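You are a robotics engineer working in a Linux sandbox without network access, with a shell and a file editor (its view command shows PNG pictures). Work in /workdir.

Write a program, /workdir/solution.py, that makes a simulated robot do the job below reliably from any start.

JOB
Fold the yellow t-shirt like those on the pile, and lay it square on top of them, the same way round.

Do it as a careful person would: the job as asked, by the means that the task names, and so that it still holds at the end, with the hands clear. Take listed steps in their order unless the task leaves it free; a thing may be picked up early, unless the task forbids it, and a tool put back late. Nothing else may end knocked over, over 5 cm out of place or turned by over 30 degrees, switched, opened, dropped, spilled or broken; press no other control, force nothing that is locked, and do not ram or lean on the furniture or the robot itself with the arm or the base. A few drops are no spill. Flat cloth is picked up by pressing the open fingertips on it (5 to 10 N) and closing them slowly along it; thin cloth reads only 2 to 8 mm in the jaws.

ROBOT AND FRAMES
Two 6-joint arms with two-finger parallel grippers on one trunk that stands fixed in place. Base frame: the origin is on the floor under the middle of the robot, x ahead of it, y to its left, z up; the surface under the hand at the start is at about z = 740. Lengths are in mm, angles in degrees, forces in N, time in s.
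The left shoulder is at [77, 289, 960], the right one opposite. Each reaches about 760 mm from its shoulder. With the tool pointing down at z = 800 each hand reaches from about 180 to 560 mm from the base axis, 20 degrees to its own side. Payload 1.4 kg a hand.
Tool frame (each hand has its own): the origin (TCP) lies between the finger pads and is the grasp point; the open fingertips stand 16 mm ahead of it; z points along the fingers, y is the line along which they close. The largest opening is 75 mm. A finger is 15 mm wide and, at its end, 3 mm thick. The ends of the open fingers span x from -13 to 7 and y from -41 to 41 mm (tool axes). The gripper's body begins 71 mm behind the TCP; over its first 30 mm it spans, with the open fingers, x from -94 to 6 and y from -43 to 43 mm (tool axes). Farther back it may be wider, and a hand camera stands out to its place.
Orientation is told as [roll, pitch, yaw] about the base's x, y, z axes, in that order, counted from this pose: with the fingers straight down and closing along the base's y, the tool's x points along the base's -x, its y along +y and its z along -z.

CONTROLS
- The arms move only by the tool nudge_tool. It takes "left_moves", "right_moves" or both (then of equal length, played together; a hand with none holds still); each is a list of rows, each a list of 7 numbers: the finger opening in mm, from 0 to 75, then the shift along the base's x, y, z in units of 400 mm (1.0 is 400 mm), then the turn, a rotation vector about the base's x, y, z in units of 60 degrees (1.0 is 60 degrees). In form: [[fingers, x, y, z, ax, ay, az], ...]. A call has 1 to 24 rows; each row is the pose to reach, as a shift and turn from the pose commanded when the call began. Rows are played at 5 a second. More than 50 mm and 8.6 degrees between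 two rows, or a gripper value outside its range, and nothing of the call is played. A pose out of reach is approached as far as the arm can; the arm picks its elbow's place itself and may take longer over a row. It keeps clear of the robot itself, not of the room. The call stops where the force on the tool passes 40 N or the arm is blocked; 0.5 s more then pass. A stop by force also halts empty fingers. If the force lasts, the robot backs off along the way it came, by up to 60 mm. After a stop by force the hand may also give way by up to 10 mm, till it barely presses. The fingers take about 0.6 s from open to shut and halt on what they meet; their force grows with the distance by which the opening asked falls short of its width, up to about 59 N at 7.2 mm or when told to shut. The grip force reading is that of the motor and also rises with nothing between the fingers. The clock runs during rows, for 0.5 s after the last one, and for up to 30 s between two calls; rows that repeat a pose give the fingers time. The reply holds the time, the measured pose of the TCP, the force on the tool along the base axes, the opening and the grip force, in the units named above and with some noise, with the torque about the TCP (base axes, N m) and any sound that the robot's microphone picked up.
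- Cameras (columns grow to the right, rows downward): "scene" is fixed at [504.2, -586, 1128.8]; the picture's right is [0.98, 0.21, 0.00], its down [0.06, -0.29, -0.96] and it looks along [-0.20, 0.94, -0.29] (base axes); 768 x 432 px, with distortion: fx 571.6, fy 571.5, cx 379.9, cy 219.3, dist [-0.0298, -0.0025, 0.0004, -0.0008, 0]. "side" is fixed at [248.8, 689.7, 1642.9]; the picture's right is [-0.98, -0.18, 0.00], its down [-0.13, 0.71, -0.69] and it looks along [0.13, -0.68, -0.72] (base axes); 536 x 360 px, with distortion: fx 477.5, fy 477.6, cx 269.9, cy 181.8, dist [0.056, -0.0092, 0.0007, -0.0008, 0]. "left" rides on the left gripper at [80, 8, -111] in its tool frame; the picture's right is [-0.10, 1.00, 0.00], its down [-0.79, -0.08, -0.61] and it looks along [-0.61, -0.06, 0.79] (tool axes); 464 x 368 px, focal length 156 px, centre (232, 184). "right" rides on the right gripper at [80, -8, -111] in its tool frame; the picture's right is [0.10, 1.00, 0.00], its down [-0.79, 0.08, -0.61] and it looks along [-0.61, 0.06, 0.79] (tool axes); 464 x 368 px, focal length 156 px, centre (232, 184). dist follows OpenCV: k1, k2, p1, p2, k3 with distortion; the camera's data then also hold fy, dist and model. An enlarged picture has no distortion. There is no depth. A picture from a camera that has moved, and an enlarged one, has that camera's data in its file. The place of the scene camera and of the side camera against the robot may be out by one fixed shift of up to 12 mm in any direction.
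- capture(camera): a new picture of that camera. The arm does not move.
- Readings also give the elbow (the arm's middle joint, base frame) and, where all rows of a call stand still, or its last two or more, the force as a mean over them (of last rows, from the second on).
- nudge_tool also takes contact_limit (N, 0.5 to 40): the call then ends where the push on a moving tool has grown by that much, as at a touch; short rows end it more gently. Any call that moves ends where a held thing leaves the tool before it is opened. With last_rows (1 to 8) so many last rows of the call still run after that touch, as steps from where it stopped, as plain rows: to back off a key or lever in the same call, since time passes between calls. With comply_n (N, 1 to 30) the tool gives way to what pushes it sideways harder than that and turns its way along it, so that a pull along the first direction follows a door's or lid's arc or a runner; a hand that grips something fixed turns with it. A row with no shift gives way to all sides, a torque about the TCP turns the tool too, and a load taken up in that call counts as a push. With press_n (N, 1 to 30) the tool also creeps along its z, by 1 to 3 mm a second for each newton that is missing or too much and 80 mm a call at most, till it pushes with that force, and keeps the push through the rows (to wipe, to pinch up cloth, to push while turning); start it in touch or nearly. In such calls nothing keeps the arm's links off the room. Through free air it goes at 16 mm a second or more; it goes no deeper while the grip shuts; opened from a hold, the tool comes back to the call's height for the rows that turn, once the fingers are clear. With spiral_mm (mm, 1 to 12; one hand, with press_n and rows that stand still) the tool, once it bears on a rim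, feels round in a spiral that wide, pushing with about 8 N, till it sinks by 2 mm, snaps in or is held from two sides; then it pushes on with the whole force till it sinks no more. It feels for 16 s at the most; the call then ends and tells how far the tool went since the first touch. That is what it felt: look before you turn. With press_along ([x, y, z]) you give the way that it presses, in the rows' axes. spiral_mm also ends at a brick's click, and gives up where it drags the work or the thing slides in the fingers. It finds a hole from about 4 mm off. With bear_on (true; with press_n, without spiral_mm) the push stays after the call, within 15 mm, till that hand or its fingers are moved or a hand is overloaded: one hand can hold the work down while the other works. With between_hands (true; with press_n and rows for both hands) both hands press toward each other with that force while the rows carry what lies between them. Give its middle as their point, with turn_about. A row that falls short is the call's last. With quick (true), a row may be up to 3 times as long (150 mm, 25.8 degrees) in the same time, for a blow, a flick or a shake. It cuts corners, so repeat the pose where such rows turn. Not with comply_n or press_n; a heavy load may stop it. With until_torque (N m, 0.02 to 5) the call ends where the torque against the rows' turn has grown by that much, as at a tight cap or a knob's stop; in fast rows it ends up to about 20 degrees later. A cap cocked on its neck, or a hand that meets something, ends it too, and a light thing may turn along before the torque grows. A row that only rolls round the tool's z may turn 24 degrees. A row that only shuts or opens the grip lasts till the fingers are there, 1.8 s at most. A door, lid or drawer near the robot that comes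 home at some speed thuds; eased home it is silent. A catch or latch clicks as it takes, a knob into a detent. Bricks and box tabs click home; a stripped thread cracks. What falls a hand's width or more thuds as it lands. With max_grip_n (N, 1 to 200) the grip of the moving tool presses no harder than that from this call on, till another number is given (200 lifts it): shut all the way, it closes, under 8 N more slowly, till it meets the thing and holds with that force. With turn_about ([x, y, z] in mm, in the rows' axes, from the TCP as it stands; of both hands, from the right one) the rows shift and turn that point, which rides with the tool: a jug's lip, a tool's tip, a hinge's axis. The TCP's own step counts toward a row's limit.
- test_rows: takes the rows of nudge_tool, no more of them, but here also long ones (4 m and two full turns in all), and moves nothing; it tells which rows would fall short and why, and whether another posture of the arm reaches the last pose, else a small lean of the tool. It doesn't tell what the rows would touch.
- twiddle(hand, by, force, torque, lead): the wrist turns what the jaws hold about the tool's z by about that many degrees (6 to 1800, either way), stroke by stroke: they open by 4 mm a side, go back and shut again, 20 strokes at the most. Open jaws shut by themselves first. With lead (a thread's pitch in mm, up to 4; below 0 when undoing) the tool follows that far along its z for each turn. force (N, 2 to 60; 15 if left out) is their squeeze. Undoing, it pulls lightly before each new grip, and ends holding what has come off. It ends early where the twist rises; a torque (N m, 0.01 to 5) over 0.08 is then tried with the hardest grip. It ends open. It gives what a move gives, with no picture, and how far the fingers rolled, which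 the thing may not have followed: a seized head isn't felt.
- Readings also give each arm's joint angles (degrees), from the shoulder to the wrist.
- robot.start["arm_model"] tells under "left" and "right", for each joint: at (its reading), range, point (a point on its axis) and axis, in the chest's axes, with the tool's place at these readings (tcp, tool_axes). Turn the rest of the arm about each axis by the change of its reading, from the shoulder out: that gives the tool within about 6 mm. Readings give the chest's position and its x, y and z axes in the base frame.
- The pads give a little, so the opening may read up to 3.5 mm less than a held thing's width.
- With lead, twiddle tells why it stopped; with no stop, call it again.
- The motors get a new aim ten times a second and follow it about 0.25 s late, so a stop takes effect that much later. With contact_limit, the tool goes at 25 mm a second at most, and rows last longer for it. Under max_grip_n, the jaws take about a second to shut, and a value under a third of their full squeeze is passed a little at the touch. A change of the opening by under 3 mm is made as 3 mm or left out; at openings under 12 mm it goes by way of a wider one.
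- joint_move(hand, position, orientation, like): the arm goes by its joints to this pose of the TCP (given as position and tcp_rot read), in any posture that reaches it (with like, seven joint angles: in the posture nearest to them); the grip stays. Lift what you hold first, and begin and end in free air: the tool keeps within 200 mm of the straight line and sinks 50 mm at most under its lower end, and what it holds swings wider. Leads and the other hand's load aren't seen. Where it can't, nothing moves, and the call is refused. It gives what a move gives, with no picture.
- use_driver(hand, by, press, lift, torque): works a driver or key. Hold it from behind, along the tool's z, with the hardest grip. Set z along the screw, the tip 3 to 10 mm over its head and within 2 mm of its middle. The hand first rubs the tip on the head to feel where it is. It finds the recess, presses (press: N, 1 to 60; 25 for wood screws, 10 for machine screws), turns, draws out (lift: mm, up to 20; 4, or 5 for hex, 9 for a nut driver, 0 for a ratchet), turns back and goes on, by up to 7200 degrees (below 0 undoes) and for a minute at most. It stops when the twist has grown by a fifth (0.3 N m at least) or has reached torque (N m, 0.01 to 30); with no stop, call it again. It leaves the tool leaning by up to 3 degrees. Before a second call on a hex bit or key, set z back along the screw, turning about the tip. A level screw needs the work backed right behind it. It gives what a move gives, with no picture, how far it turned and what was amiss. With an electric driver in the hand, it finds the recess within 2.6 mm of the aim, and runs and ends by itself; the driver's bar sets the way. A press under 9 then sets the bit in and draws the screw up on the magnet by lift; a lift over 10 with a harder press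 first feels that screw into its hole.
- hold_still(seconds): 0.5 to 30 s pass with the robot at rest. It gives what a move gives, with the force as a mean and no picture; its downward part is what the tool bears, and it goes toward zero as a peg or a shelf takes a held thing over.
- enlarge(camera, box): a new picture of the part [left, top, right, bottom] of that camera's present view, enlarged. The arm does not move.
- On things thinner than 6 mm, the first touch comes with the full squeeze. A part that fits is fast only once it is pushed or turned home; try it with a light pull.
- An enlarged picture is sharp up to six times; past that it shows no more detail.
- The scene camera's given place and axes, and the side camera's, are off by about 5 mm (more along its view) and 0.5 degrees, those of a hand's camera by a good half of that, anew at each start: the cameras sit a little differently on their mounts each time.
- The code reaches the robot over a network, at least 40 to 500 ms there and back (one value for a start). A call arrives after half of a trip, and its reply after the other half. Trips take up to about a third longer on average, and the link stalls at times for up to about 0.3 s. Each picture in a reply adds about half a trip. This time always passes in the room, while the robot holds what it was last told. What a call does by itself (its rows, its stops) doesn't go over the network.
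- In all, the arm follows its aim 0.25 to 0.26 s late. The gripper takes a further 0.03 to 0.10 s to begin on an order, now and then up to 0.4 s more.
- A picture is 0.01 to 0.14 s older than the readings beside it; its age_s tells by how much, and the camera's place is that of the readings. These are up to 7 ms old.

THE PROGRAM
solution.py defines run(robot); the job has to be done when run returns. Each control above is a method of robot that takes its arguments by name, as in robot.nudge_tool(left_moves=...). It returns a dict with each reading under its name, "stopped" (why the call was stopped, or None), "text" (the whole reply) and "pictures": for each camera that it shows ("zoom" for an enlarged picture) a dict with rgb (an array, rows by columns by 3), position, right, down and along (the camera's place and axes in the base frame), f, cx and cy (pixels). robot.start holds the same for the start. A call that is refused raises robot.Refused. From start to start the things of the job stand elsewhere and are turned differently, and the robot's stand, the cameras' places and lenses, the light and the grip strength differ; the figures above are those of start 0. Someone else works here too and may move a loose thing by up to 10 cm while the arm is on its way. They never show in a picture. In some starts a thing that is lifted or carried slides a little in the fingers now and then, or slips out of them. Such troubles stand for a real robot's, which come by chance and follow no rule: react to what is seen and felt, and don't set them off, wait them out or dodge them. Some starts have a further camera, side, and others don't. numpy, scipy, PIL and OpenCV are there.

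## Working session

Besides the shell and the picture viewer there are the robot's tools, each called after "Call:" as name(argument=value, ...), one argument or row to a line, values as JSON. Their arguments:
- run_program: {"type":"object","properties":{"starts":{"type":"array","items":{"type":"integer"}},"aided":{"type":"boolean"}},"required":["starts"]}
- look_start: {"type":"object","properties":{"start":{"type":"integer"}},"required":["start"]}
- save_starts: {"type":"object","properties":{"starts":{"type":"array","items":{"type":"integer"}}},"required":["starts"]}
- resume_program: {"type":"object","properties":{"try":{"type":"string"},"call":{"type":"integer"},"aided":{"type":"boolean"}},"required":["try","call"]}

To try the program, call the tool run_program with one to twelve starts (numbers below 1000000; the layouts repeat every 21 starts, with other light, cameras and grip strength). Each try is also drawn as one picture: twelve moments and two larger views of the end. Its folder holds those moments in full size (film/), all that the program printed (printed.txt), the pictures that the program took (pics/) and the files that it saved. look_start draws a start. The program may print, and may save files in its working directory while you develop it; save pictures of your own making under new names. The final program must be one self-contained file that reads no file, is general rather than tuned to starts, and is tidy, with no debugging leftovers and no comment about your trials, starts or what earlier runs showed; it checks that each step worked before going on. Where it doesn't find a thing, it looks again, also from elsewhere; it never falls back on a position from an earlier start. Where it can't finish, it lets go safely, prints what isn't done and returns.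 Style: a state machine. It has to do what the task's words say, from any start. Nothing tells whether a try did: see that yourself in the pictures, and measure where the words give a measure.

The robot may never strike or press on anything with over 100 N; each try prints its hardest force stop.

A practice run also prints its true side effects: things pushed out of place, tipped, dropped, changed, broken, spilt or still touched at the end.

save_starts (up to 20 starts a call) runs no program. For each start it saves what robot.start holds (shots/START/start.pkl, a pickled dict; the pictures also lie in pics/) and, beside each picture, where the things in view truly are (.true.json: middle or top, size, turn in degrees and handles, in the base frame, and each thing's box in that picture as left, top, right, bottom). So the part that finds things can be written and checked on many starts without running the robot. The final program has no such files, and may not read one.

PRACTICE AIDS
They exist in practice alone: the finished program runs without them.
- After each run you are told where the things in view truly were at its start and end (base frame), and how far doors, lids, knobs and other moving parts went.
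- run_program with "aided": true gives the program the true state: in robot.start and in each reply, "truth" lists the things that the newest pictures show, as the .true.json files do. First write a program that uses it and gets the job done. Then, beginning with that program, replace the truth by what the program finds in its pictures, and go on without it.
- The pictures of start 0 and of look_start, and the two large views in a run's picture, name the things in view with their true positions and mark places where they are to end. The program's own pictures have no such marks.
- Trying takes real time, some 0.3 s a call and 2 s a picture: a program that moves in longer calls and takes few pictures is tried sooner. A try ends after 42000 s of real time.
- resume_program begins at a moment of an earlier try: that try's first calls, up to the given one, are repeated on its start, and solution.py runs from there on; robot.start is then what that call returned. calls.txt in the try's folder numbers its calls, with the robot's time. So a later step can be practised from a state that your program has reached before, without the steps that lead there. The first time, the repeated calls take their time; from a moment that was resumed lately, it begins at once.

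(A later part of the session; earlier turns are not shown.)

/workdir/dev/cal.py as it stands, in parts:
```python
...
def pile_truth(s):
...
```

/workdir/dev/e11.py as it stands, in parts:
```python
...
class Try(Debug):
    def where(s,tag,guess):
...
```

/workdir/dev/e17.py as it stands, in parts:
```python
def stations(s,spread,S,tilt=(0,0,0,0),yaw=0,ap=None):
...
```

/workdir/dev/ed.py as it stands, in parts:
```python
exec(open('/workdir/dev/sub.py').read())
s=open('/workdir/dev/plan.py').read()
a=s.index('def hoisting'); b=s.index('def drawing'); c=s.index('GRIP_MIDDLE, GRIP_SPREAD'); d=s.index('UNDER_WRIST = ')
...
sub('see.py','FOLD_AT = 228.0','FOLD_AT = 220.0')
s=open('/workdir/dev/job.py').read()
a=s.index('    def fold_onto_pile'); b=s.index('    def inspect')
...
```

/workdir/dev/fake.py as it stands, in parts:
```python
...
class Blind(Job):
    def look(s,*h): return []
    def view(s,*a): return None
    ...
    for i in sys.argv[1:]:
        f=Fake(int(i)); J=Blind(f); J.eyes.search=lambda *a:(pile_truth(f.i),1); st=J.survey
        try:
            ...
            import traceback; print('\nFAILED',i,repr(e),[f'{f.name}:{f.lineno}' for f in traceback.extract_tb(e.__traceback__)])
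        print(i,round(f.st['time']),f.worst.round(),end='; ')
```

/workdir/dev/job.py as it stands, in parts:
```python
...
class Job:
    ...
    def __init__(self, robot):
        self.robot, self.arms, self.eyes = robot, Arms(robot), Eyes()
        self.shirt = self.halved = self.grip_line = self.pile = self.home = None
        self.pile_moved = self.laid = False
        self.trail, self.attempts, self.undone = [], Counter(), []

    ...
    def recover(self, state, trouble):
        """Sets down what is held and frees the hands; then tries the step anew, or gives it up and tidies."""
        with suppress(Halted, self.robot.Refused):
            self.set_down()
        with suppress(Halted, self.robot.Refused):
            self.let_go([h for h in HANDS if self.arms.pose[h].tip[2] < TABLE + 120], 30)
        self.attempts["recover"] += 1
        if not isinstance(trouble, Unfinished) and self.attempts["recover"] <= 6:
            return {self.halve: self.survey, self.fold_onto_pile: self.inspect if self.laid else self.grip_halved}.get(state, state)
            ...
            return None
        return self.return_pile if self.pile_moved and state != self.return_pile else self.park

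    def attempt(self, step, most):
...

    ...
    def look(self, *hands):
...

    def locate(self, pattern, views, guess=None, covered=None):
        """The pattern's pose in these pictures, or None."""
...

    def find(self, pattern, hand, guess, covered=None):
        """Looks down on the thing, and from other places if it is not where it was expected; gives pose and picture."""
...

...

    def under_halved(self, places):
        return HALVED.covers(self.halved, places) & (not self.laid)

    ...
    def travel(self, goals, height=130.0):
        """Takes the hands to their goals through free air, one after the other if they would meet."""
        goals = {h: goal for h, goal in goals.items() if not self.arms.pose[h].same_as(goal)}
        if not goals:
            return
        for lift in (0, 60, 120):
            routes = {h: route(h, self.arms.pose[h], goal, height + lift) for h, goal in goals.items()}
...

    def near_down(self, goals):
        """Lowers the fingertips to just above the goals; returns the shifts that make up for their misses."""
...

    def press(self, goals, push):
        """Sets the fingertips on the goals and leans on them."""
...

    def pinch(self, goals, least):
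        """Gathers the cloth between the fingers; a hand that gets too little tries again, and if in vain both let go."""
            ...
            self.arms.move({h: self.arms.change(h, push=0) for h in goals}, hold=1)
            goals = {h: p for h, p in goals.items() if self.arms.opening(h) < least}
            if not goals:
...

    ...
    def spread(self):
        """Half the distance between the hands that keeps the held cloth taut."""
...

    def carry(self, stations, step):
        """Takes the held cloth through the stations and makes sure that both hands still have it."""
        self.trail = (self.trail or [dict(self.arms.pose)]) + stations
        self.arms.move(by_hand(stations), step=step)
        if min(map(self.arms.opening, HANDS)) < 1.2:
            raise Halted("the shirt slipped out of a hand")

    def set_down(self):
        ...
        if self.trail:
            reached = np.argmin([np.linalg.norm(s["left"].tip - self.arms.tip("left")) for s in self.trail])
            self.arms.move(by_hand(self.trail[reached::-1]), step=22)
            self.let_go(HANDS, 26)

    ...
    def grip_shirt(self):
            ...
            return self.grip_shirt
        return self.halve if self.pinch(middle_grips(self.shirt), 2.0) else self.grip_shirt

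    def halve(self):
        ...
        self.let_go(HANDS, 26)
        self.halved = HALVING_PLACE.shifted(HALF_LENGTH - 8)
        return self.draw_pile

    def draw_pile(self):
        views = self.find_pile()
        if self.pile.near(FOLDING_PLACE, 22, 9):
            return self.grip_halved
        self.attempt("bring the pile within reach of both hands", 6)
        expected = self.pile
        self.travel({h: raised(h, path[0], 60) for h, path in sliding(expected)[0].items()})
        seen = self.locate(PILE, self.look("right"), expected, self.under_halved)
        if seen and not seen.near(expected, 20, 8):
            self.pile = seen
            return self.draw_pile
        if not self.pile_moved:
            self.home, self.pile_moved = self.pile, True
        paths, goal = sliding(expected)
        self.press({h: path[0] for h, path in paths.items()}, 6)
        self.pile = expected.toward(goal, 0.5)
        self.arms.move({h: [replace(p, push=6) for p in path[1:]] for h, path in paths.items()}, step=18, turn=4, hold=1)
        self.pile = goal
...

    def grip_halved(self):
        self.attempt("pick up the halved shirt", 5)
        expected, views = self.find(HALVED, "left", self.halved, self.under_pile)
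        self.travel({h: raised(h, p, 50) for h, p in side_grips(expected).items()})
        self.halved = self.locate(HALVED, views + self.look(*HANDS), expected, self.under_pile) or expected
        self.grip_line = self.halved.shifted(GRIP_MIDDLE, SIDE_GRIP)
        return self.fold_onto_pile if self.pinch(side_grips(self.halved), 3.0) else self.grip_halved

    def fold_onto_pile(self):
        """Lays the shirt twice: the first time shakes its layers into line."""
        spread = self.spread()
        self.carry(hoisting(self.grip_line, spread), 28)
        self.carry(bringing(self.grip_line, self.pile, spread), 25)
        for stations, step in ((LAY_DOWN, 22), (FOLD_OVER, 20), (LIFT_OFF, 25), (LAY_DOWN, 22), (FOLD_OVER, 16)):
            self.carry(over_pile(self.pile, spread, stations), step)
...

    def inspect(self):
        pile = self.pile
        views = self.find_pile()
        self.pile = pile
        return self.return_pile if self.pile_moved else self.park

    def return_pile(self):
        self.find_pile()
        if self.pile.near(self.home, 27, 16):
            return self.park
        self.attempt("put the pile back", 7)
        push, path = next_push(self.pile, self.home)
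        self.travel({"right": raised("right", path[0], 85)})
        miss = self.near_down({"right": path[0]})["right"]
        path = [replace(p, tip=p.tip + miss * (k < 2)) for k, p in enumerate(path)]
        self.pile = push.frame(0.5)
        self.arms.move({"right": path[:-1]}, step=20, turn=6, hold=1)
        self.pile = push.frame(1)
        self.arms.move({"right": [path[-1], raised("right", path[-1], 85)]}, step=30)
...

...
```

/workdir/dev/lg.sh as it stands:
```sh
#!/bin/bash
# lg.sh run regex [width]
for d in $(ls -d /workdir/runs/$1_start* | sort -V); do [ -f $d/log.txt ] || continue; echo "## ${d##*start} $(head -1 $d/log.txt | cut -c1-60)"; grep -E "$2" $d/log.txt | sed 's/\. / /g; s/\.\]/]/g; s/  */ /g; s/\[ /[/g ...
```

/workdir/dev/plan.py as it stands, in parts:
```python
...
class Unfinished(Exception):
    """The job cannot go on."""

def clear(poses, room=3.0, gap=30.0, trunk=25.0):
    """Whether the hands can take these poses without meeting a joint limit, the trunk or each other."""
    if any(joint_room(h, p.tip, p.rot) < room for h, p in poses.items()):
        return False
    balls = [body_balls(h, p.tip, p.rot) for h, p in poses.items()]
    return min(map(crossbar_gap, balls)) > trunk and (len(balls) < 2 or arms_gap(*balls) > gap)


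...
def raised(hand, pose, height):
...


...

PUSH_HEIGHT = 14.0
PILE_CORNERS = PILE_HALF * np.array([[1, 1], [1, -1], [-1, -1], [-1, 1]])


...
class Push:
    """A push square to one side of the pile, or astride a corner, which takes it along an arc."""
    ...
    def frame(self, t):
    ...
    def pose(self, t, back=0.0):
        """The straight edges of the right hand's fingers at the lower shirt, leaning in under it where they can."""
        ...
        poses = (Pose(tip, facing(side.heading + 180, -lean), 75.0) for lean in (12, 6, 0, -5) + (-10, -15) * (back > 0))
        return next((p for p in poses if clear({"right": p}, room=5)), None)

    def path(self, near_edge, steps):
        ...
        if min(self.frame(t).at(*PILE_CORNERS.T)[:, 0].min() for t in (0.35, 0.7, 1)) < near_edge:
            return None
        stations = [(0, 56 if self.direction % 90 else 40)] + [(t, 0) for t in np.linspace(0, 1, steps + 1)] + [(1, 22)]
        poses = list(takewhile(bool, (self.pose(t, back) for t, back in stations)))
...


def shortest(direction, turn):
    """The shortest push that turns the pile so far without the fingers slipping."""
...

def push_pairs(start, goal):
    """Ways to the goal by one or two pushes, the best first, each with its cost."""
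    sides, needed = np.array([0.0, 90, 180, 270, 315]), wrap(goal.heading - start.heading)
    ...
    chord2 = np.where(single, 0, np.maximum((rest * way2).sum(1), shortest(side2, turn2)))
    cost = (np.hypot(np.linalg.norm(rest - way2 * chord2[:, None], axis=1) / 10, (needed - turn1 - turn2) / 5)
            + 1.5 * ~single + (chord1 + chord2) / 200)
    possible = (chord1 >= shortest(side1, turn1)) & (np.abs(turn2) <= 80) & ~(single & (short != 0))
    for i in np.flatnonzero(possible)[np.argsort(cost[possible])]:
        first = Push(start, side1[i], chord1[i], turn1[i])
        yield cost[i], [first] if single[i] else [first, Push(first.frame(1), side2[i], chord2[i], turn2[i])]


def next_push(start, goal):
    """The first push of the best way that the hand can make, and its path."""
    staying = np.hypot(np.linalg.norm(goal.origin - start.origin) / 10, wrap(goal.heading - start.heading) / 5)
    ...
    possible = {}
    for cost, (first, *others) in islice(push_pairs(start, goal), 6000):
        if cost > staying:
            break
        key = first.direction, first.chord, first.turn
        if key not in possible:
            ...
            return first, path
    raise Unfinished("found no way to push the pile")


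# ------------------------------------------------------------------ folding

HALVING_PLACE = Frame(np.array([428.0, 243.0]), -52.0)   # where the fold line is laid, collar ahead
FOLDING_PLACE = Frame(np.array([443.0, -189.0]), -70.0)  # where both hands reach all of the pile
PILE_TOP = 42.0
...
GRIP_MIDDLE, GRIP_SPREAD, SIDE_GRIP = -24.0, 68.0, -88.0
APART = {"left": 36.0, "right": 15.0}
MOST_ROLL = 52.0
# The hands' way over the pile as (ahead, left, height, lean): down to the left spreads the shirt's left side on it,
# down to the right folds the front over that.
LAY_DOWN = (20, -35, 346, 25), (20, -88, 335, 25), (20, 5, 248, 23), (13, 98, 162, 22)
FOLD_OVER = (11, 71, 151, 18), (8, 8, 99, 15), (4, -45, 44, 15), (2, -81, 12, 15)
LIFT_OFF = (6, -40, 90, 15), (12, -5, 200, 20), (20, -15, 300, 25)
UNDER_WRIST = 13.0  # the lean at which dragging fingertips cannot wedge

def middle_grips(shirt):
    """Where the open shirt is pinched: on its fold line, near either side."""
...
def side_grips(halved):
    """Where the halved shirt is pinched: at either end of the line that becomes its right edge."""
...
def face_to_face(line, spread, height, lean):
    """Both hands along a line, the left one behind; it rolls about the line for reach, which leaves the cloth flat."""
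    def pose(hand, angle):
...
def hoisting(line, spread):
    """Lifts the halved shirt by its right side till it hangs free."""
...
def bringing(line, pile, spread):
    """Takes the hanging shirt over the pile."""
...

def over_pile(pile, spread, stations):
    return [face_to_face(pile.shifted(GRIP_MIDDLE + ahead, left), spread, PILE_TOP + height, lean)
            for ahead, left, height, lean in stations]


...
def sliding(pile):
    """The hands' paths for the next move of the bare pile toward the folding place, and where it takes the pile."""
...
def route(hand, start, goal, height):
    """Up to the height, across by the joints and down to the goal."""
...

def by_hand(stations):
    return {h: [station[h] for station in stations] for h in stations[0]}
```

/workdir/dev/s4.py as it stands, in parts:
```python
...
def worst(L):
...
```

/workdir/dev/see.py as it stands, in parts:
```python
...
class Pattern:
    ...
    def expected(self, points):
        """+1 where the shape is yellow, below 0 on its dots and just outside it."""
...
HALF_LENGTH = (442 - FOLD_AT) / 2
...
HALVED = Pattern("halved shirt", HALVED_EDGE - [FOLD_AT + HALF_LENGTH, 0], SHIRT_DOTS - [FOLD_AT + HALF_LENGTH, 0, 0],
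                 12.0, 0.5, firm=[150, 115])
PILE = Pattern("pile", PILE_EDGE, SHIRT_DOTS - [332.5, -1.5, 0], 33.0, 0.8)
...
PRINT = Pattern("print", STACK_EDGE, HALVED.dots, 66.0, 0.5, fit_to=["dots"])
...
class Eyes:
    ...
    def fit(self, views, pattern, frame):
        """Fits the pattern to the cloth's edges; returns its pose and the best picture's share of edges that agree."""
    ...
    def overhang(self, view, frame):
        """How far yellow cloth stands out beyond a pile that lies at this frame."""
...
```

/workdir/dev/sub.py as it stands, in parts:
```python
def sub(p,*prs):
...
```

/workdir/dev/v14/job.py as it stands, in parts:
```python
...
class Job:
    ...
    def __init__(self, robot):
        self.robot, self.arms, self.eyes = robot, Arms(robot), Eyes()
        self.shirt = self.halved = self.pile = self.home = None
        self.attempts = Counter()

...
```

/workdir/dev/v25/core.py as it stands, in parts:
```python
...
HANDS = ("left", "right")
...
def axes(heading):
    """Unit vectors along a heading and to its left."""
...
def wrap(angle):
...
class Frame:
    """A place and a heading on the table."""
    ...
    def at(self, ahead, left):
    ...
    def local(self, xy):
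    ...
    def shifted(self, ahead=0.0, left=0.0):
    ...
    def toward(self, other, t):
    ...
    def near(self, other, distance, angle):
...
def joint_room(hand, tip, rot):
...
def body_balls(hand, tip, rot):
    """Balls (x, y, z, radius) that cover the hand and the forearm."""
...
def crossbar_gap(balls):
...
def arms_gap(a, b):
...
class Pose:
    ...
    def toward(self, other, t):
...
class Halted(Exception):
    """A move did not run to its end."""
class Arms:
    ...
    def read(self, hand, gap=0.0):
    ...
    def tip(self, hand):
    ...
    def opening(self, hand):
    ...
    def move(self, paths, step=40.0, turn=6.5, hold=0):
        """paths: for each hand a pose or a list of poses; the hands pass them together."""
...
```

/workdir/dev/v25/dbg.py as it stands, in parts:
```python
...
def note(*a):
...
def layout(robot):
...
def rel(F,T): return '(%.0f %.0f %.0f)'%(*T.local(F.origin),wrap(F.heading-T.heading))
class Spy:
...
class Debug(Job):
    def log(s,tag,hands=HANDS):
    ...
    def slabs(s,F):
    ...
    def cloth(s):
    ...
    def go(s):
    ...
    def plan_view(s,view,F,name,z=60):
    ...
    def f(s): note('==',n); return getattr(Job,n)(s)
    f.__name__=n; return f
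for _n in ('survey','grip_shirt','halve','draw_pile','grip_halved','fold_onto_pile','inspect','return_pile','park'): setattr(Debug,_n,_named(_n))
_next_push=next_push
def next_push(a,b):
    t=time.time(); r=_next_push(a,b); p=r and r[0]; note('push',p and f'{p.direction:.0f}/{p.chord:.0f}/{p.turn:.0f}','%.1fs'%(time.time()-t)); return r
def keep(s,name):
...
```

```bash
cd /workdir; dev/lg.sh 028 '^(TROUBLE|FAILED|STOP)'; python3 - <<'E'
import re,glob,numpy as np,cv2
np.set_printoptions(precision=0,suppress=True,linewidth=200)
A=[]; ims=[]; lo=[]
for d in sorted(glob.glob('/workdir/runs/028_start*')):
    V=[[float(x) for x in re.findall(r'-?\d+\.?\d*',l)] for l in open(d+'/log.txt') if l.startswith('V ')]
    A.append(V); ims.append(np.hstack([cv2.resize(cv2.imread(f'{d}/l{i}.png')[10:150,20:230],(195,130)) for i in range(10)]))
    lo.append(np.vstack([cv2.resize(cv2.imread(f'{d}/low{h}.png'),(350,252),interpolation=cv2.INTER_CUBIC) for h in ('right','left')]+[cv2.imread(d+'/fold.png')]))
A=np.array(A); print(A.shape)
for i in range(10): print(i,A[:,i,9:19].mean(0),'c %.1f'%A[:,i,19].mean(),A[:,i,20],A[:,i,20].mean())
cv2.imwrite('/workdir/dev/t.png',np.vstack(ims)); cv2.imwrite('/workdir/dev/t2.png',np.hstack(lo))
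E
```

```text
## 0 0
## 2 2
## 3 3
## 9 9
## 20 20
(5, 10, 23)
0 [102. -75. 105.  72. -98.  77. -98. -74.  99.  -9.] c 796.6 [826. 836. 828. 830. 825.] 829.0
1 [ 98. -78. 107.  75. -98.  89. -99. -72.  99.  -9.] c 795.6 [827. 836. 828. 828. 824.] 828.6
2 [ 93. -79. 103.  50. -98.  88. -98. -73.  91.  -4.] c 799.2 [839. 836. 838. 829. 846.] 837.6
3 [ 98. -78. 111.  81. -91.  57. -99. -70. 102. -13.] c 797.4 [827. 832. 828. 830. 833.] 830.0
4 [ 94. -80. 107.  79. -98.  80. -99. -71. 102.  -9.] c 795.8 [828. 832. 826. 837. 828.] 830.2
5 [ 98. -73. 103.  82. -98.  82. -97. -76.  99.  -6.] c 795.4 [828. 832. 825. 829. 826.] 828.0
6 [  97.  -76.   97.   81. -107.   88.  -99.  -71.   95.   -6.] c 794.6 [823. 822. 827. 829. 825.] 825.2
7 [  87. -103.  101.   76.  -97.   87.  -94.  -88.   99.  -18.] c 794.0 [823. 824. 823. 826. 832.] 825.6
8 [ 99. -76. 107.  78. -95.  93. -96. -70. 101. -10.] c 794.6 [824. 822. 824. 829. 826.] 825.0
9 [ 98. -78. 109.  76. -93.  96. -97. -70. 101. -13.] c 794.4 [825. 822. 823. 828. 827.] 825.0
```

View /workdir/dev/t2.png

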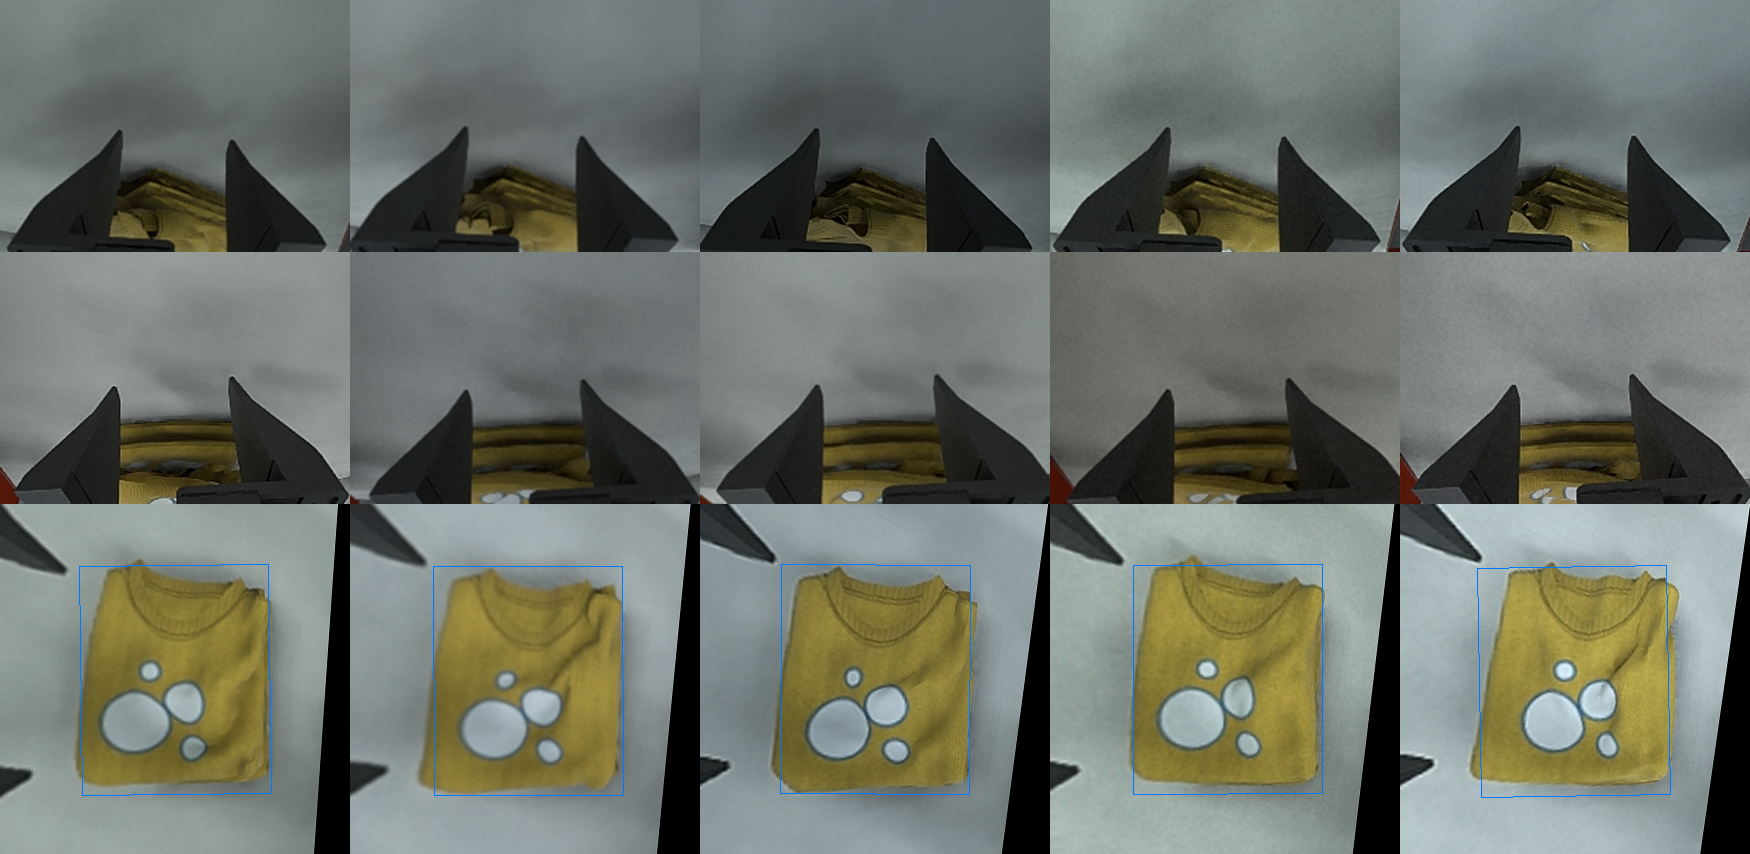

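View /workdir/dev/t.png

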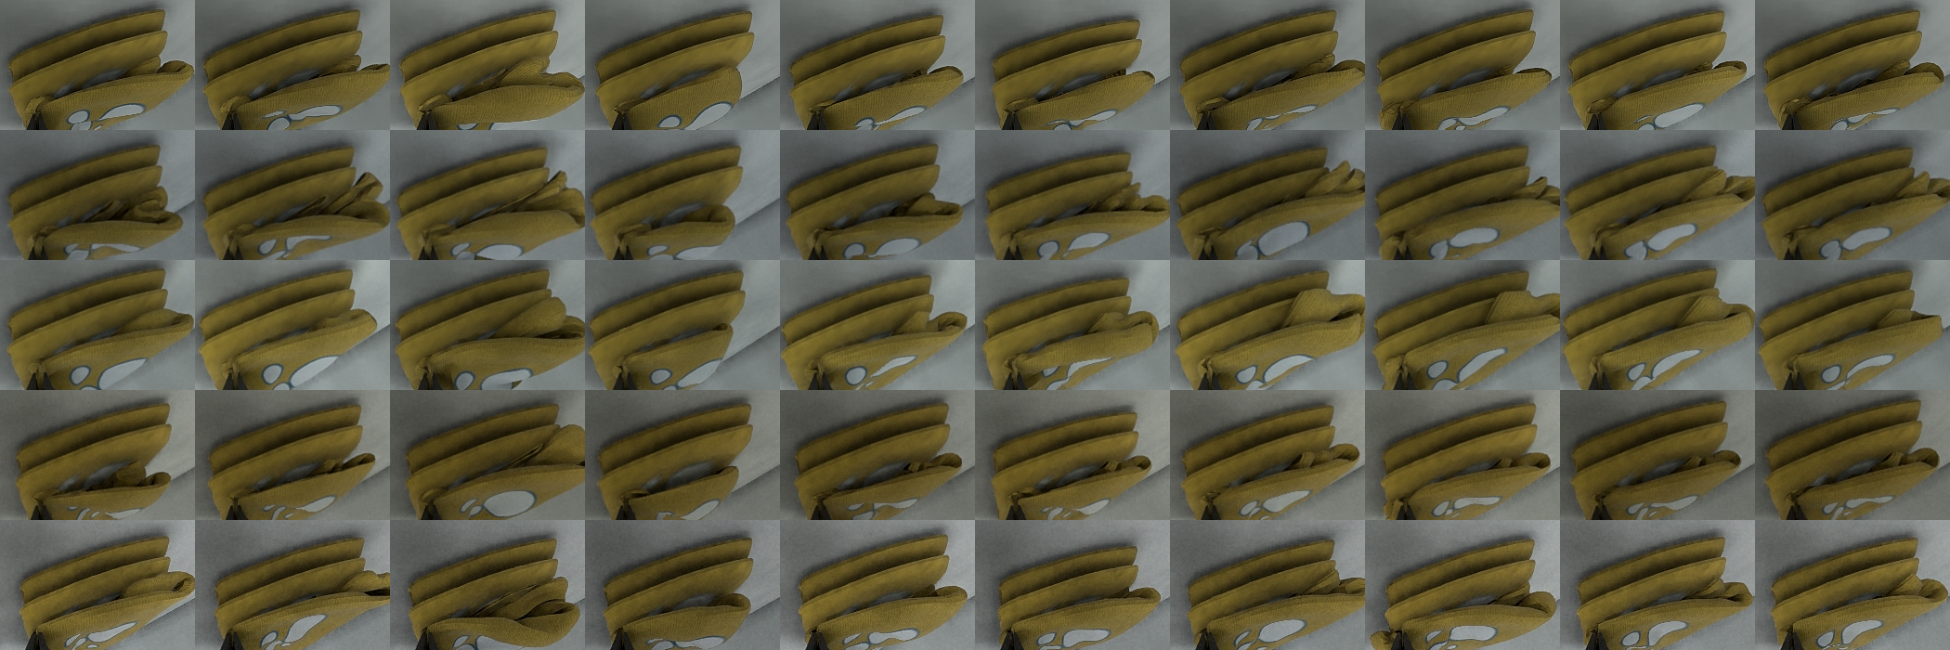

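```bash
cd /workdir; mkdir -p dev/v28; cp dev/{core,see,plan,job}.py dev/v28/; dev/lg.sh 028 '^- pinched' | grep -o 'g[0-9.]*' | tr '\n' ' '; python3 - <<'E'
exec(open('/workdir/dev/sub.py').read())
sub('plan.py','''def clear(poses, room=3.0, gap=30.0, trunk=25.0):
    """Whether the hands can take these poses without meeting a joint limit, the trunk or each other."""
    if any(joint_room(h, p.tip, p.rot) < room for h, p in poses.items()):
        return False
    balls = [body_balls(h, p.tip, p.rot) for h, p in poses.items()]
    return min(map(crossbar_gap, balls)) > trunk and (len(balls) < 2 or arms_gap(*balls) > gap)
''','''def usable(hand, pose):
    """Whether the hand can take this pose well clear of its joint limits and of the trunk."""
    return joint_room(hand, pose.tip, pose.rot) >= 5 and crossbar_gap(body_balls(hand, pose.tip, pose.rot)) > 29


def crowding(poses):
    """How much too near the hands are to a joint limit, to the trunk or to each other; 0 if they are clear."""
    balls = [body_balls(h, p.tip, p.rot) for h, p in poses.items()]
    margins = [joint_room(h, p.tip, p.rot) + 5 for h, p in poses.items()] + [crossbar_gap(b) - 20 for b in balls]
    return -np.minimum(margins + [arms_gap(*balls) - 22], 0).sum()
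''','clear({"right": p}, room=5)','usable("right", p)',
'''LAY_DOWN = (20, -35, 346, 25), (20, -88, 335, 25), (20, 5, 248, 23), (13, 98, 162, 22)
FOLD_OVER = (11, 71, 151, 18), (8, 8, 99, 15), (4, -45, 44, 15), (2, -81, 12, 15)
LIFT_OFF = (6, -40, 90, 15), (12, -5, 200, 20), (20, -15, 300, 25)
''','''LAY_DOWN = (10, -35, 346, 25), (10, -88, 335, 25), (10, 5, 248, 23), (6, 98, 162, 22)
FOLD_OVER = (5, 71, 151, 18), (4, 8, 99, 15), (3, -45, 44, 15), (2, -81, 12, 15)
LIFT_OFF = (4, -40, 90, 15), (7, -5, 200, 20), (10, -15, 300, 25)
''',
'''def over_pile(pile, spread, stations):
    return [face_to_face(pile.shifted(GRIP_MIDDLE + ahead, left), spread, PILE_TOP + height, lean)
            for ahead, left, height, lean in stations]
''','''def over_pile(pile, spread, stations):
    return [face_to_face(Frame(pile.at(GRIP_MIDDLE + ahead, left), pile.heading + TWIST), spread, PILE_TOP + height, lean)
            for ahead, left, height, lean in stations]
''','MOST_ROLL = 52.0\n','MOST_ROLL = 52.0\nTWIST = 2.0  # makes up for the collar end, which spreads to the right when it is let go\n',
'''    """The first push of the best way that the hand can make, and its path."""''','''    """The first push of the best way that the hand can make, and its path; None if no push brings the pile nearer."""''',
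'''    raise Unfinished("found no way to push the pile")
''','''    return None
''',
'''def by_hand(''','''def ways(poses, goals, height):
    """Ways for the hands to their goals, the plainest first: together or in turn, low or higher."""
    for lift in (0, 60, 120):
        routes = {h: route(h, poses[h], goal, height + lift) for h, goal in goals.items()}
        yield [routes]
        for order in permutations(routes):
            yield [{h: routes[h]} for h in order]


def best_way(poses, goals, height):
    """The plainest way that is free, or else the least crowded one."""
    best = np.inf, None
    for way in ways(poses, goals, height):
        now, cost = dict(poses), 0.0
        for routes in way:
            for station in zip(*routes.values()):
                now.update(zip(routes, station))
                cost += crowding(now)
        if cost == 0:
            return way
        best = min(best, (cost, way), key=lambda option: option[0])
    return best[1]


def by_hand(''')
s=open('/workdir/dev/job.py').read()
a=s.index('        if not goals:\n            return\n        for lift'); b=s.index('    def near_down')
s=s[:a]+'''        for routes in best_way(self.arms.pose, goals, height) if goals else []:
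            self.arms.move(routes, step=45, turn=7.5, hold=1)

'''+s[b:]
open('/workdir/dev/job.py','w').write(s)
sub('job.py','''        """Takes the held cloth through the stations and makes sure that both hands still have it."""
        self.trail = (self.trail or [dict(self.arms.pose)]) + stations
        self.arms.move(by_hand(stations), step=step)
        if min(map(self.arms.opening, HANDS)) < 1.2:
            raise Halted("the shirt slipped out of a hand")
''','''        """Takes the held cloth through the stations, going on after one stop, and checks that both hands have it."""
        self.trail = (self.trail or [dict(self.arms.pose)]) + stations
        try:
            self.arms.move(by_hand(stations), step=step)
        except Halted:
            self.arms.move(by_hand(stations[min(self.nearest(stations) + 1, len(stations) - 1):]), step=step * 0.7)
        if min(map(self.arms.opening, HANDS)) < 1.2:
            raise Halted("the shirt slipped out of a hand")

    def nearest(self, stations):
        return int(np.argmin([np.linalg.norm(station["left"].tip - self.arms.tip("left")) for station in stations]))
''','''            reached = np.argmin([np.linalg.norm(s["left"].tip - self.arms.tip("left")) for s in self.trail])
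            self.arms.move(by_hand(self.trail[reached::-1]), step=22)
''','''            self.arms.move(by_hand(self.trail[self.nearest(self.trail)::-1]), step=22)
''',
'self.arms.opening(h) < least}','self.arms.opening(h) < least[h]}',
'self.pinch(middle_grips(self.shirt), 2.0)','self.pinch(middle_grips(self.shirt), {"left": 2.0, "right": 2.0})',
'''        self.halved = HALVING_PLACE.shifted(HALF_LENGTH - 8)
        return self.draw_pile
''','''        self.halved = HALVING_PLACE.shifted(HALF_LENGTH - 8)
        return self.check_halved

    def check_halved(self):
        self.find_halved()
        return self.draw_pile
''',
'''    def under_halved(''','''    def find_halved(self):
        self.halved, views = self.find(HALVED, "left", self.halved, self.under_pile)
        return views

    def under_halved(''',
'''        views = self.find_pile()
        if self.pile.near(FOLDING_PLACE''','''        self.find_pile()
        if self.pile.near(FOLDING_PLACE''',
'''        expected, views = self.find(HALVED, "left", self.halved, self.under_pile)
        self.travel({h: raised(h, p, 50) for h, p in side_grips(expected).items()})
        self.halved = self.locate(HALVED, views + self.look(*HANDS), expected, self.under_pile) or expected
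        self.grip_line = self.halved.shifted(GRIP_MIDDLE, SIDE_GRIP)
        return self.fold_onto_pile if self.pinch(side_grips(self.halved), 3.0) else self.grip_halved
''','''        overview = self.find_halved()
        self.travel({h: raised(h, p, 50) for h, p in side_grips(self.halved).items()})
        views = self.look(*HANDS)
        if self.has_moved(PILE, views, self.pile, self.under_halved):
            return self.draw_pile
        seen = self.locate(HALVED, overview + views, self.halved, self.under_pile)
        if seen is None or not seen.near(self.halved, 25, 8):
            return self.grip_halved
        self.halved = seen
        return self.fold_onto_pile if self.pinch(side_grips(seen), {"left": 3.0, "right": 3.7}) else self.grip_halved
''',
'''        spread = self.spread()
        self.carry(hoisting(self.grip_line, spread), 28)
        self.carry(bringing(self.grip_line, self.pile, spread), 25)
''','''        line, spread = self.halved.shifted(GRIP_MIDDLE, SIDE_GRIP), self.spread()
        self.carry(hoisting(line, spread), 28)
        self.carry(bringing(line, self.pile, spread), 25)
''','self.shirt = self.halved = self.grip_line = self.pile','self.shirt = self.halved = self.pile',
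'''        expected = self.pile
        self.travel({h: raised(h, path[0], 60) for h, path in sliding(expected)[0].items()})
        seen = self.locate(PILE, self.look("right"), expected, self.under_halved)
        if seen and not seen.near(expected, 20, 8):
            self.pile = seen
            return self.draw_pile
        if not self.pile_moved:
            self.home, self.pile_moved = self.pile, True
        paths, goal = sliding(expected)
        self.press({h: path[0] for h, path in paths.items()}, 6)
        self.pile = expected.toward(goal, 0.5)
''','''        paths, goal = sliding(self.pile)
        self.travel({h: raised(h, path[0], 60) for h, path in paths.items()})
        if self.has_moved(PILE, self.look("right"), self.pile, self.under_halved):
            return self.draw_pile
        self.home = self.home or self.pile
        self.press({h: path[0] for h, path in paths.items()}, 6)
        self.pile = self.pile.toward(goal, 0.5)
''',
'''    def find(self, pattern''','''    def has_moved(self, pattern, views, frame, covered):
        seen = self.locate(pattern, views, frame, covered)
        return seen is not None and not seen.near(frame, 20, 8)

    def find(self, pattern''',
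'self.pile_moved = self.laid = False','self.laid = False',
'self.return_pile if self.pile_moved and state != self.return_pile else self.park','self.return_pile if self.home and state != self.return_pile else self.park',
'''        pile = self.pile
        views = self.find_pile()
        self.pile = pile
        return self.return_pile if self.pile_moved else self.park
''','''        pile = self.pile
        views = self.find_pile()
        shirt, agreement = self.eyes.fit(views, PRINT, self.pile)
        if agreement < PRINT.enough or not shirt.near(pile, 30, 12) or self.eyes.overhang(views[0], pile) > 25:
            raise Unfinished("the shirt does not lie neat and square on the pile")
        return self.return_pile if self.home else self.park
''',
'''        if self.pile.near(self.home, 27, 16):
            return self.park
        self.attempt("put the pile back", 7)
        push, path = next_push(self.pile, self.home)
''','''        if self.pile.near(self.home, 27, 16):
            return self.park
        self.attempts["push"] += 1
        found = self.attempts["push"] <= 7 and next_push(self.pile, self.home.toward(FOLDING_PLACE, 0.04))
        if not found:
            if self.pile.near(self.home, 42, 25):
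                return self.park
            raise Unfinished("could not push the pile back to its place")
        push, path = found
''')
sub('dbg.py',"'halve','draw_pile'","'halve','check_halved','draw_pile'")
E
cat > dev/e18.py <<'E'
class Try(Debug):
    def grip_halved(s):
        keep(s,"halved"); return Debug.grip_halved(s)
    def carry(s,stations,step):
        Debug.carry(s,stations,step)
        if len(stations)==3 and not s.attempts['hang'] and s.halved: s.attempts['hang']=1; s.stage('a')
    def stage(s,name):
        s.robot.capture(camera='scene'); t=s.cloth(); T=s.slabs(s.pile)[-1:] or [s.pile]; T=T[0]
        P=lambda p:np.r_[T.local(np.array(p)),p[2]-782]; oc=t['own_corners']
        note('ST',name,'L',P(s.arms.tip('left')),'R',P(s.arms.tip('right')),'hemL',P(oc[0]),'slvL',P(oc[3]),'neck',P(t['neck']),'c',P(t['centre']),'hemR',P(oc[1]),'slvR',P(oc[2]))
    def measure(s,tag,name,v,pile,seen):
        t=s.cloth(); T=s.slabs(pile)[-1]; R,a=s.eyes.fit(v,PRINT,seen); s.plan_view(v[0],pile,name)
        note(tag,'pile err',rel(pile,T),'stack',rel(seen,T),'print',rel(R,T),'%.2f'%a,'over %.0f'%s.eyes.overhang(v[0],pile),'own',T.local(np.array(t['own_corners'])).ravel(),'cor',T.local(np.array(t['corners'])).ravel(),'neck',T.local(t['neck']),'c',T.local(t['centre']),t['centre'][2],'top',t['top_z'])
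    def find_pile(s):
        before=s.pile; v=Debug.find_pile(s); s.last=v
        if s.laid and not s.attempts['seen']: s.attempts['seen']=1; s.measure('ON','fold',v,before,s.pile); l=s.__dict__.pop('last'); keep(s,'laid'); s.last=l
        if not s.laid: del s.last
        return v
    def park(s):
        if s.laid:
            s.measure('OFF','end',s.last,s.pile,s.pile); note('END',*[rel(T,s.home) for T in s.slabs(s.pile)])
        return Debug.park(s)
def run(robot):
    note(layout(robot)); J=Try(Spy(robot)); J.go(); J.log('end')
E
python3 - <<'E'
exec(open('/workdir/dev/sub.py').read())
sub('fake.py','''J.eyes.search=lambda *a:(pile_truth(f.i),1); st=J.survey''','''J.eyes.search=lambda *a:(pile_truth(f.i),1); J.eyes.fit=lambda v,p,F:(F,1); J.eyes.overhang=lambda *a:0; st=J.survey''','def look(s,*h): return []','def look(s,*h): return [None]',"print(i,round(f.st['time']),f.worst.round(),end='; ')","print(i,round(f.st['time']),f.worst.round(),J.attempts['push'],end='; ')")
E
(python3 dev/fake.py 0 1 2 3 4 5 6 7 8 9 10 > /tmp/a.txt & python3 dev/fake.py 11 12 13 14 15 16 17 18 19 20 > /tmp/b.txt; wait); cat /tmp/a.txt /tmp/b.txt
```

```text
g3.3 g3.3 g3.3 g5.2 g3.8 g3.8 g7.2 g7.6 g4.4 g2.9 g4.2 g6.0 g3.1 g2.8 g3.8 g6.6 g4.3 g4.0 g7.9 g6.3 0 153 [ 3.  2. 24. 42.] 2; 1 168 [ 1.  2. 24. 42.] 3; 2 144 [ 4.  2. 24. 42.] 2; 3 144 [ 4.  2. 24. 42.] 2; 4 143 [ 3.  2. 24. 42.] 2; 5 134 [ 3.  2. 24. 42.] 2; 6 146 [ 3.  2. 24. 42.] 2; 7 115 [ 3.  2. 24. 44.] 1; 8 147 [ 3.  2. 23. 42.] 2; 9 148 [ 3.  2. 24. 42.] 2; 10 137 [ 2.  2. 28. 44.] 2; 
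FAILED 11 Unfinished('could not push the pile back to its place') ['<module>:37', 'return_pile:247']
11 150 [ 4.  2. 24. 42.] 3; 12 113 [ 4.  2. 28. 42.] 1; 13 132 [ 3.  2. 24. 42.] 2; 14 149 [ 3.  2. 24. 42.] 2; 15 140 [ 3.  2. 24. 45.] 2; 16 127 [ 3.  2. 24. 42.] 2; 17 132 [ 4.  2. 25. 42.] 2; 18 136 [ 3.  2. 24. 42.] 2; 19 140 [ 3.  2. 24. 42.] 2; 20 134 [ 3.  2. 24. 43.] 2; 
```

```bash
cd /workdir; cat > dev/pp.py <<'E'
import sys,time; args=sys.argv[1:]; __name__='x'
exec(open('/workdir/dev/fake.py').read())
HOMES=[(457,-405,23),(476,-457,19),(332,-359,22),(376,-317,16),(360,-301,31),(550,-377,-20),(316,-347,15),(428,-309,-30),(451,-327,-1),(427,-303,1),(432,-445,8),(538,-248,9),(451,-305,-28),(383,-449,-30),(449,-394,6),(482,-487,19),(342,-310,-32),(463,-368,-27),(407,-446,5),(473,-472,11),(442,-390,-7)]
fs=lambda F:'(%.0f %.0f %.0f)'%(*F.origin,F.heading)
for i in args:
    x,y,a=HOMES[int(i)]; home=Frame(np.array([x,y],float),a+2.)
    for st in ((443,-189,-70),(428,-195,-63),(437,-203,-64)):
        F=Frame(np.array(st[:2],float),st[2]); out=[]
        for n in range(7):
            if F.near(home,27,16): break
            t=time.time(); r=next_push(F,home.toward(FOLDING_PLACE,.04))
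            if not r: out.append('NONE'); break
            p=r[0]; F=p.frame(1); out.append(f'{p.direction:.0f}/{p.chord:.0f}/{p.turn:.0f} {time.time()-t:.0f}s'+fs(F))
        print(i,fs(home),*out)
E
python3 dev/pp.py 11 2
```

```text
11 (538 -248 11) 0/140/24 1s(517 -308 -46) 90/70/32 0s(552 -247 -14) NONE
11 (538 -248 11) 0/140/16 1s(508 -310 -47) 315/90/32 0s(530 -397 -15) 90/150/16 0s(548 -248 1)
11 (538 -248 11) 0/140/16 1s(515 -319 -48) 90/70/32 0s(552 -260 -16) 90/40/8 0s(561 -221 -8) NONE
2 (332 -359 24) 180/130/40 0s(359 -89 -30) 270/260/48 0s(332 -348 18)
2 (332 -359 24) 270/210/80 0s(346 -388 17) 90/40/0 0s(334 -350 17)
2 (332 -359 24) 270/160/72 0s(362 -344 8) 180/30/8 0s(333 -351 16)
```

```bash
cd /workdir; python3 - <<'E'
exec(open('/workdir/dev/sub.py').read())
sub('plan.py','''    cost = (np.hypot(np.linalg.norm(rest - way2 * chord2[:, None], axis=1) / 10, (needed - turn1 - turn2) / 5)
            + 1.5 * ~single + (chord1 + chord2) / 200)
    possible = (chord1 >= shortest(side1, turn1)) & (np.abs(turn2) <= 80) & ~(single & (short != 0))
''','''    miss = np.hypot(np.linalg.norm(rest - way2 * chord2[:, None], axis=1) / 10, (needed - turn1 - turn2) / 5)
    cost = miss + 1.5 * ~single + (chord1 + chord2) / 200
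    possible = (miss < 3) & (chord1 >= shortest(side1, turn1)) & (np.abs(turn2) <= 80) & ~(single & (short != 0))
''','''    """Ways to the goal by one or two pushes, the best first, each with its cost."""''','''    """Ways that end near the goal after one or two pushes, the best first."""''',
'''yield cost[i], [first] if''','''yield [first] if''',
'''; None if no push brings the pile nearer."""
    staying = np.hypot(np.linalg.norm(goal.origin - start.origin) / 10, wrap(goal.heading - start.heading) / 5)
''','''; None if there is no such way."""
''','''    for cost, (first, *others) in islice(push_pairs(start, goal), 6000):
        if cost > staying:
            break
''','''    for first, *others in islice(push_pairs(start, goal), 6000):
''','''PUSH_HEIGHT = 14.0
''','''PUSH_HEIGHT = 14.0
OPEN_PLACE = Frame(np.array([460.0, -380.0]), -10.0)  # where the right hand can push the pile from every side
''')
sub('job.py','''        self.attempts["push"] += 1
        found = self.attempts["push"] <= 7 and next_push(self.pile, self.home.toward(FOLDING_PLACE, 0.04))
        if not found:
            if self.pile.near(self.home, 42, 25):
                return self.park
            raise Unfinished("could not push the pile back to its place")
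''','''        found = self.attempts["push the pile back"] < 5 and next_push(self.pile, self.home.toward(FOLDING_PLACE, 0.04))
        if not found and self.pile.near(self.home, 38, 23):
            return self.park
        self.attempt("push the pile back", 9)
        found = found or next_push(self.pile, self.home) or next_push(self.pile, OPEN_PLACE)
        if not found:
            raise Unfinished("found no way to push the pile back")
''')
sub('fake.py',"J.attempts['push']","J.attempts['push the pile back']")
E
cat > dev/pp.py <<'E'
import sys,time; args=sys.argv[1:]; __name__='x'
exec(open('/workdir/dev/fake.py').read())
HOMES=[(457,-405,23),(476,-457,19),(332,-359,22),(376,-317,16),(360,-301,31),(550,-377,-20),(316,-347,15),(428,-309,-30),(451,-327,-1),(427,-303,1),(432,-445,8),(538,-248,9),(451,-305,-28),(383,-449,-30),(449,-394,6),(482,-487,19),(342,-310,-32),(463,-368,-27),(407,-446,5),(473,-472,11),(442,-390,-7)]
fs=lambda F:'(%.0f %.0f %.0f)'%(*F.origin,F.heading); rng=np.random.default_rng(int(args[0])); N=int(args[1])
for i in args[2:]:
    x,y,a=HOMES[int(i)]; home=Frame(np.array([x,y],float),a+2.); res=[]; T=0
    for k in range(N):
        F=Frame(np.array([430,-196.])+rng.normal(0,6,2),-64+rng.normal(0,2)); out=[]; end='X'
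        for n in range(10):
            if F.near(home,27,16): end=''; break
            t=time.time(); r=n<5 and next_push(F,home.toward(FOLDING_PLACE,.04))
            if not r and F.near(home,38,23): end='~'; break
            if not r: r=next_push(F,home)
            if not r: r=next_push(F,OPEN_PLACE); out.append('O')
            T=max(T,time.time()-t)
            if not r: break
            p=r[0]; G=p.frame(1); sd=3+p.chord/25; F=Frame(G.origin+rng.normal(0,sd,2),G.heading+rng.normal(0,2+abs(p.turn)/10)); out.append(f'{p.direction:.0f}/{p.chord:.0f}/{p.turn:.0f}'+fs(F))
        res.append(str(n)+end)
        if end=='X' or n>5: print('  ',i,*out)
    print(i,*res,'%.0fs'%T,end=' | ',flush=True)
E
(timeout 560 python3 dev/pp.py 1 6 0 1 2 3 4 5 6 7 8 9 10 > /tmp/a.txt & timeout 560 python3 dev/pp.py 1 6 11 12 13 14 15 16 17 18 19 20 > /tmp/b.txt; wait); cat /tmp/a.txt /tmp/b.txt
```

```text
0 2 2 2 4 2 2 0s | 1 3 2 2 3 2 2 0s | 2 4 3 2 1 2 1 0s | 3 1 2 2 2 2 2 0s | 4 4 2 2 5 2 2 0s | 5 3 4 3 3 3 2 4s | 6 3 3 2 2 2 2 0s | 7 1 1 1 1 1 1 0s | 8 2 3 2 5 2 1 2s | 9 2 3 2 2 3 5 0s | 10 2 3 2 3 2 2 0s | 11 3 3 2~ 4 3 4 1s | 12 2 2 3 3 2 2 0s | 13 2 2 3 2 2 2 0s |    14 0/100/24(497 -284 -44) 315/30/0(500 -317 -44) O 315/20/0(498 -338 -47) O
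14 3 3X 2 4 3 2 2s | 15 3 2 3 3 2 3 1s | 16 2 2 2 2 2 2 0s | 17 2 2 2 2 2 2 0s | 18 2 2 3 2 2 2 0s |    19 0/110/24(481 -302 -40) 270/130/64(465 -441 29) 0/20/0(490 -427 31) O
19 3 3 3 3X 2 2 2s | 20 2 2 1 3 2 2 0s | 
```

```bash
cd /workdir; python3 - <<'E'
s=open('/workdir/dev/plan.py').read()
a=s.index('def push_pairs'); b=s.index('# ------------------------------------------------------------------ folding')
s=s[:a]+'''def how_far(distance, turn):
    """A distance and a turn as one figure, in which a centimetre counts as much as five degrees."""
    return np.hypot(distance / 10, turn / 5)


def push_pairs(start, goal, within):
    """Ways that end so near the goal after one or two pushes, the best first."""
    sides, needed = np.array([0.0, 90, 180, 270, 315]), wrap(goal.heading - start.heading)
    side1, side2, turn1, chord1, short = (g.ravel() for g in np.meshgrid(
        sides, np.r_[sides, np.nan], np.arange(-80, 81, 8.0), np.arange(20, 330, 10.0), [0, -8, 8, -20, 20]))
    single = np.isnan(side2)
    turn2 = np.where(single, 0, needed - turn1 - short)
    rest = goal.origin - start.origin - (axes(start.heading + side1 + turn1 / 2)[0] * chord1).T
    way2 = axes(start.heading + turn1 + np.nan_to_num(side2) + turn2 / 2)[0].T
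    chord2 = np.where(single, 0, np.maximum((rest * way2).sum(1), shortest(side2, turn2)))
    miss = how_far(np.linalg.norm(rest - way2 * chord2[:, None], axis=1), needed - turn1 - turn2)
    cost = miss + 1.5 * ~single + (chord1 + chord2) / 200
    possible = (miss < within) & (chord1 >= shortest(side1, turn1)) & (np.abs(turn2) <= 80) & ~(single & (short != 0))
    for i in np.flatnonzero(possible)[np.argsort(cost[possible])]:
        first = Push(start, side1[i], chord1[i], turn1[i])
        yield [first] if single[i] else [first, Push(first.frame(1), side2[i], chord2[i], turn2[i])]


def first_push(start, goal, within, spare=0.0):
    """The first push of the best way that the hand can make, with reach to spare for the second, and its path."""
    near_edge = min(185, goal.at(*PILE_CORNERS.T)[:, 0].min() - 15)
    possible = {}
    for first, *others in islice(push_pairs(start, goal, within), 6000):
        key = first.direction, first.chord, first.turn
        if key not in possible:
            possible[key] = first.path(near_edge, 2)
        others += [replace(push, start=Frame(push.start.origin + [spare, 0], push.start.heading)) for push in others]
        if possible[key] and all(push.path(near_edge, 2) for push in others) and (path := first.path(near_edge, 8)):
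            return first, path
    return None


def push_home(pile, home):
    """A push on a way that ends at the pile's home, or a little short of it: too far is hard to mend."""
    short = home.toward(FOLDING_PLACE, 0.04)
    return first_push(pile, short, 2.2, spare=20) or first_push(pile, short, 2.6)


def push_round(pile, home):
    """A push to where there is more room, or else any that brings the pile nearer its home."""
    present = how_far(np.linalg.norm(home.origin - pile.origin), wrap(home.heading - pile.heading))
    return (not pile.near(OPEN_PLACE, 40, 20) and first_push(pile, OPEN_PLACE, 3)) or first_push(pile, home, present - 1)


'''+s[b:]
open('/workdir/dev/plan.py','w').write(s)
exec(open('/workdir/dev/sub.py').read())
sub('job.py','''next_push(self.pile, self.home.toward(FOLDING_PLACE, 0.04))''','push_home(self.pile, self.home)','''found or next_push(self.pile, self.home) or next_push(self.pile, OPEN_PLACE)''','found or push_round(self.pile, self.home)')
sub('pp.py','next_push(F,home.toward(FOLDING_PLACE,.04))','push_home(F,home)','''            if not r: r=next_push(F,home)
            if not r: r=next_push(F,OPEN_PLACE); out.append('O')''','''            if not r: r=push_round(F,home); out.append('O')''')
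sub('dbg.py','''_next_push=next_push
def next_push(a,b):
    t=time.time(); r=_next_push(a,b); p=r and r[0]; note('push',p and f'{p.direction:.0f}/{p.chord:.0f}/{p.turn:.0f}','%.1fs'%(time.time()-t)); return r''','''_first_push=first_push
def first_push(*a,**k):
    t=time.time(); r=_first_push(*a,**k); p=r and r[0]; note('push',a[2],p and f'{p.direction:.0f}/{p.chord:.0f}/{p.turn:.0f}','%.1fs'%(time.time()-t)); return r''')
E
(timeout 560 python3 dev/pp.py 1 12 0 1 2 3 4 5 6 7 8 9 10 > /tmp/a.txt & timeout 560 python3 dev/pp.py 1 12 11 12 13 14 15 16 17 18 19 20 > /tmp/b.txt; wait); cat /tmp/a.txt /tmp/b.txt
```

```text
0 2 3 3 2 3 2 3 2 2 2 3 4 0s | 1 2 2 3 2 5 2 2 4 2 3 3 2 1s | 2 2 2 2 1 2 2 2 2 1 2 2 2 0s | 3 4 2 4 3 2 2 2 4 2 2 2 2 0s | 4 3 2 2 4 2 2 2 2 2 4 2 3 0s | 5 2 3 3 3 3 3 3 4 3 3 3 3 2s | 6 2 3 2 3 1 2 2 2 3 2 2 2 0s | 7 1 1 1 1 1 1 1 1 1 1 1 1 0s | 8 2 2 2 2 2 2 2 2 2 2 3 2 0s | 9 2 2 2 4 2 3 2 2 2 2 2 3 0s | 10 2 2 2 2 2 3 2 2 2 2 2 2 0s | 11 3 3 2 3 3 4 3 4 4 3~ 3 3 2s | 12 2 2 2 2 2 2 2 2 2 2 2 2 0s | 13 2 2 2 2 2 2 2 2 3 2 2 2 0s | 14 2 2 2 3 2 2 2 3 2 4 2 2 1s | 15 2 2 3 2 3 2 2 2 2 3 4 3 2s | 16 2 3 2 2 2 2 2 2 2 1 2 2 0s | 17 2 2 2 2 2 2 2 2 2 2 2 2 0s | 18 2 2 2 2 2 2 2 4 2 2 3 2 0s | 19 3 3 2 2 4 3 2 2 4 3 2 3 2s | 20 4 2 4 3 2 2 1 1 2 1 3 2 0s | 
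```

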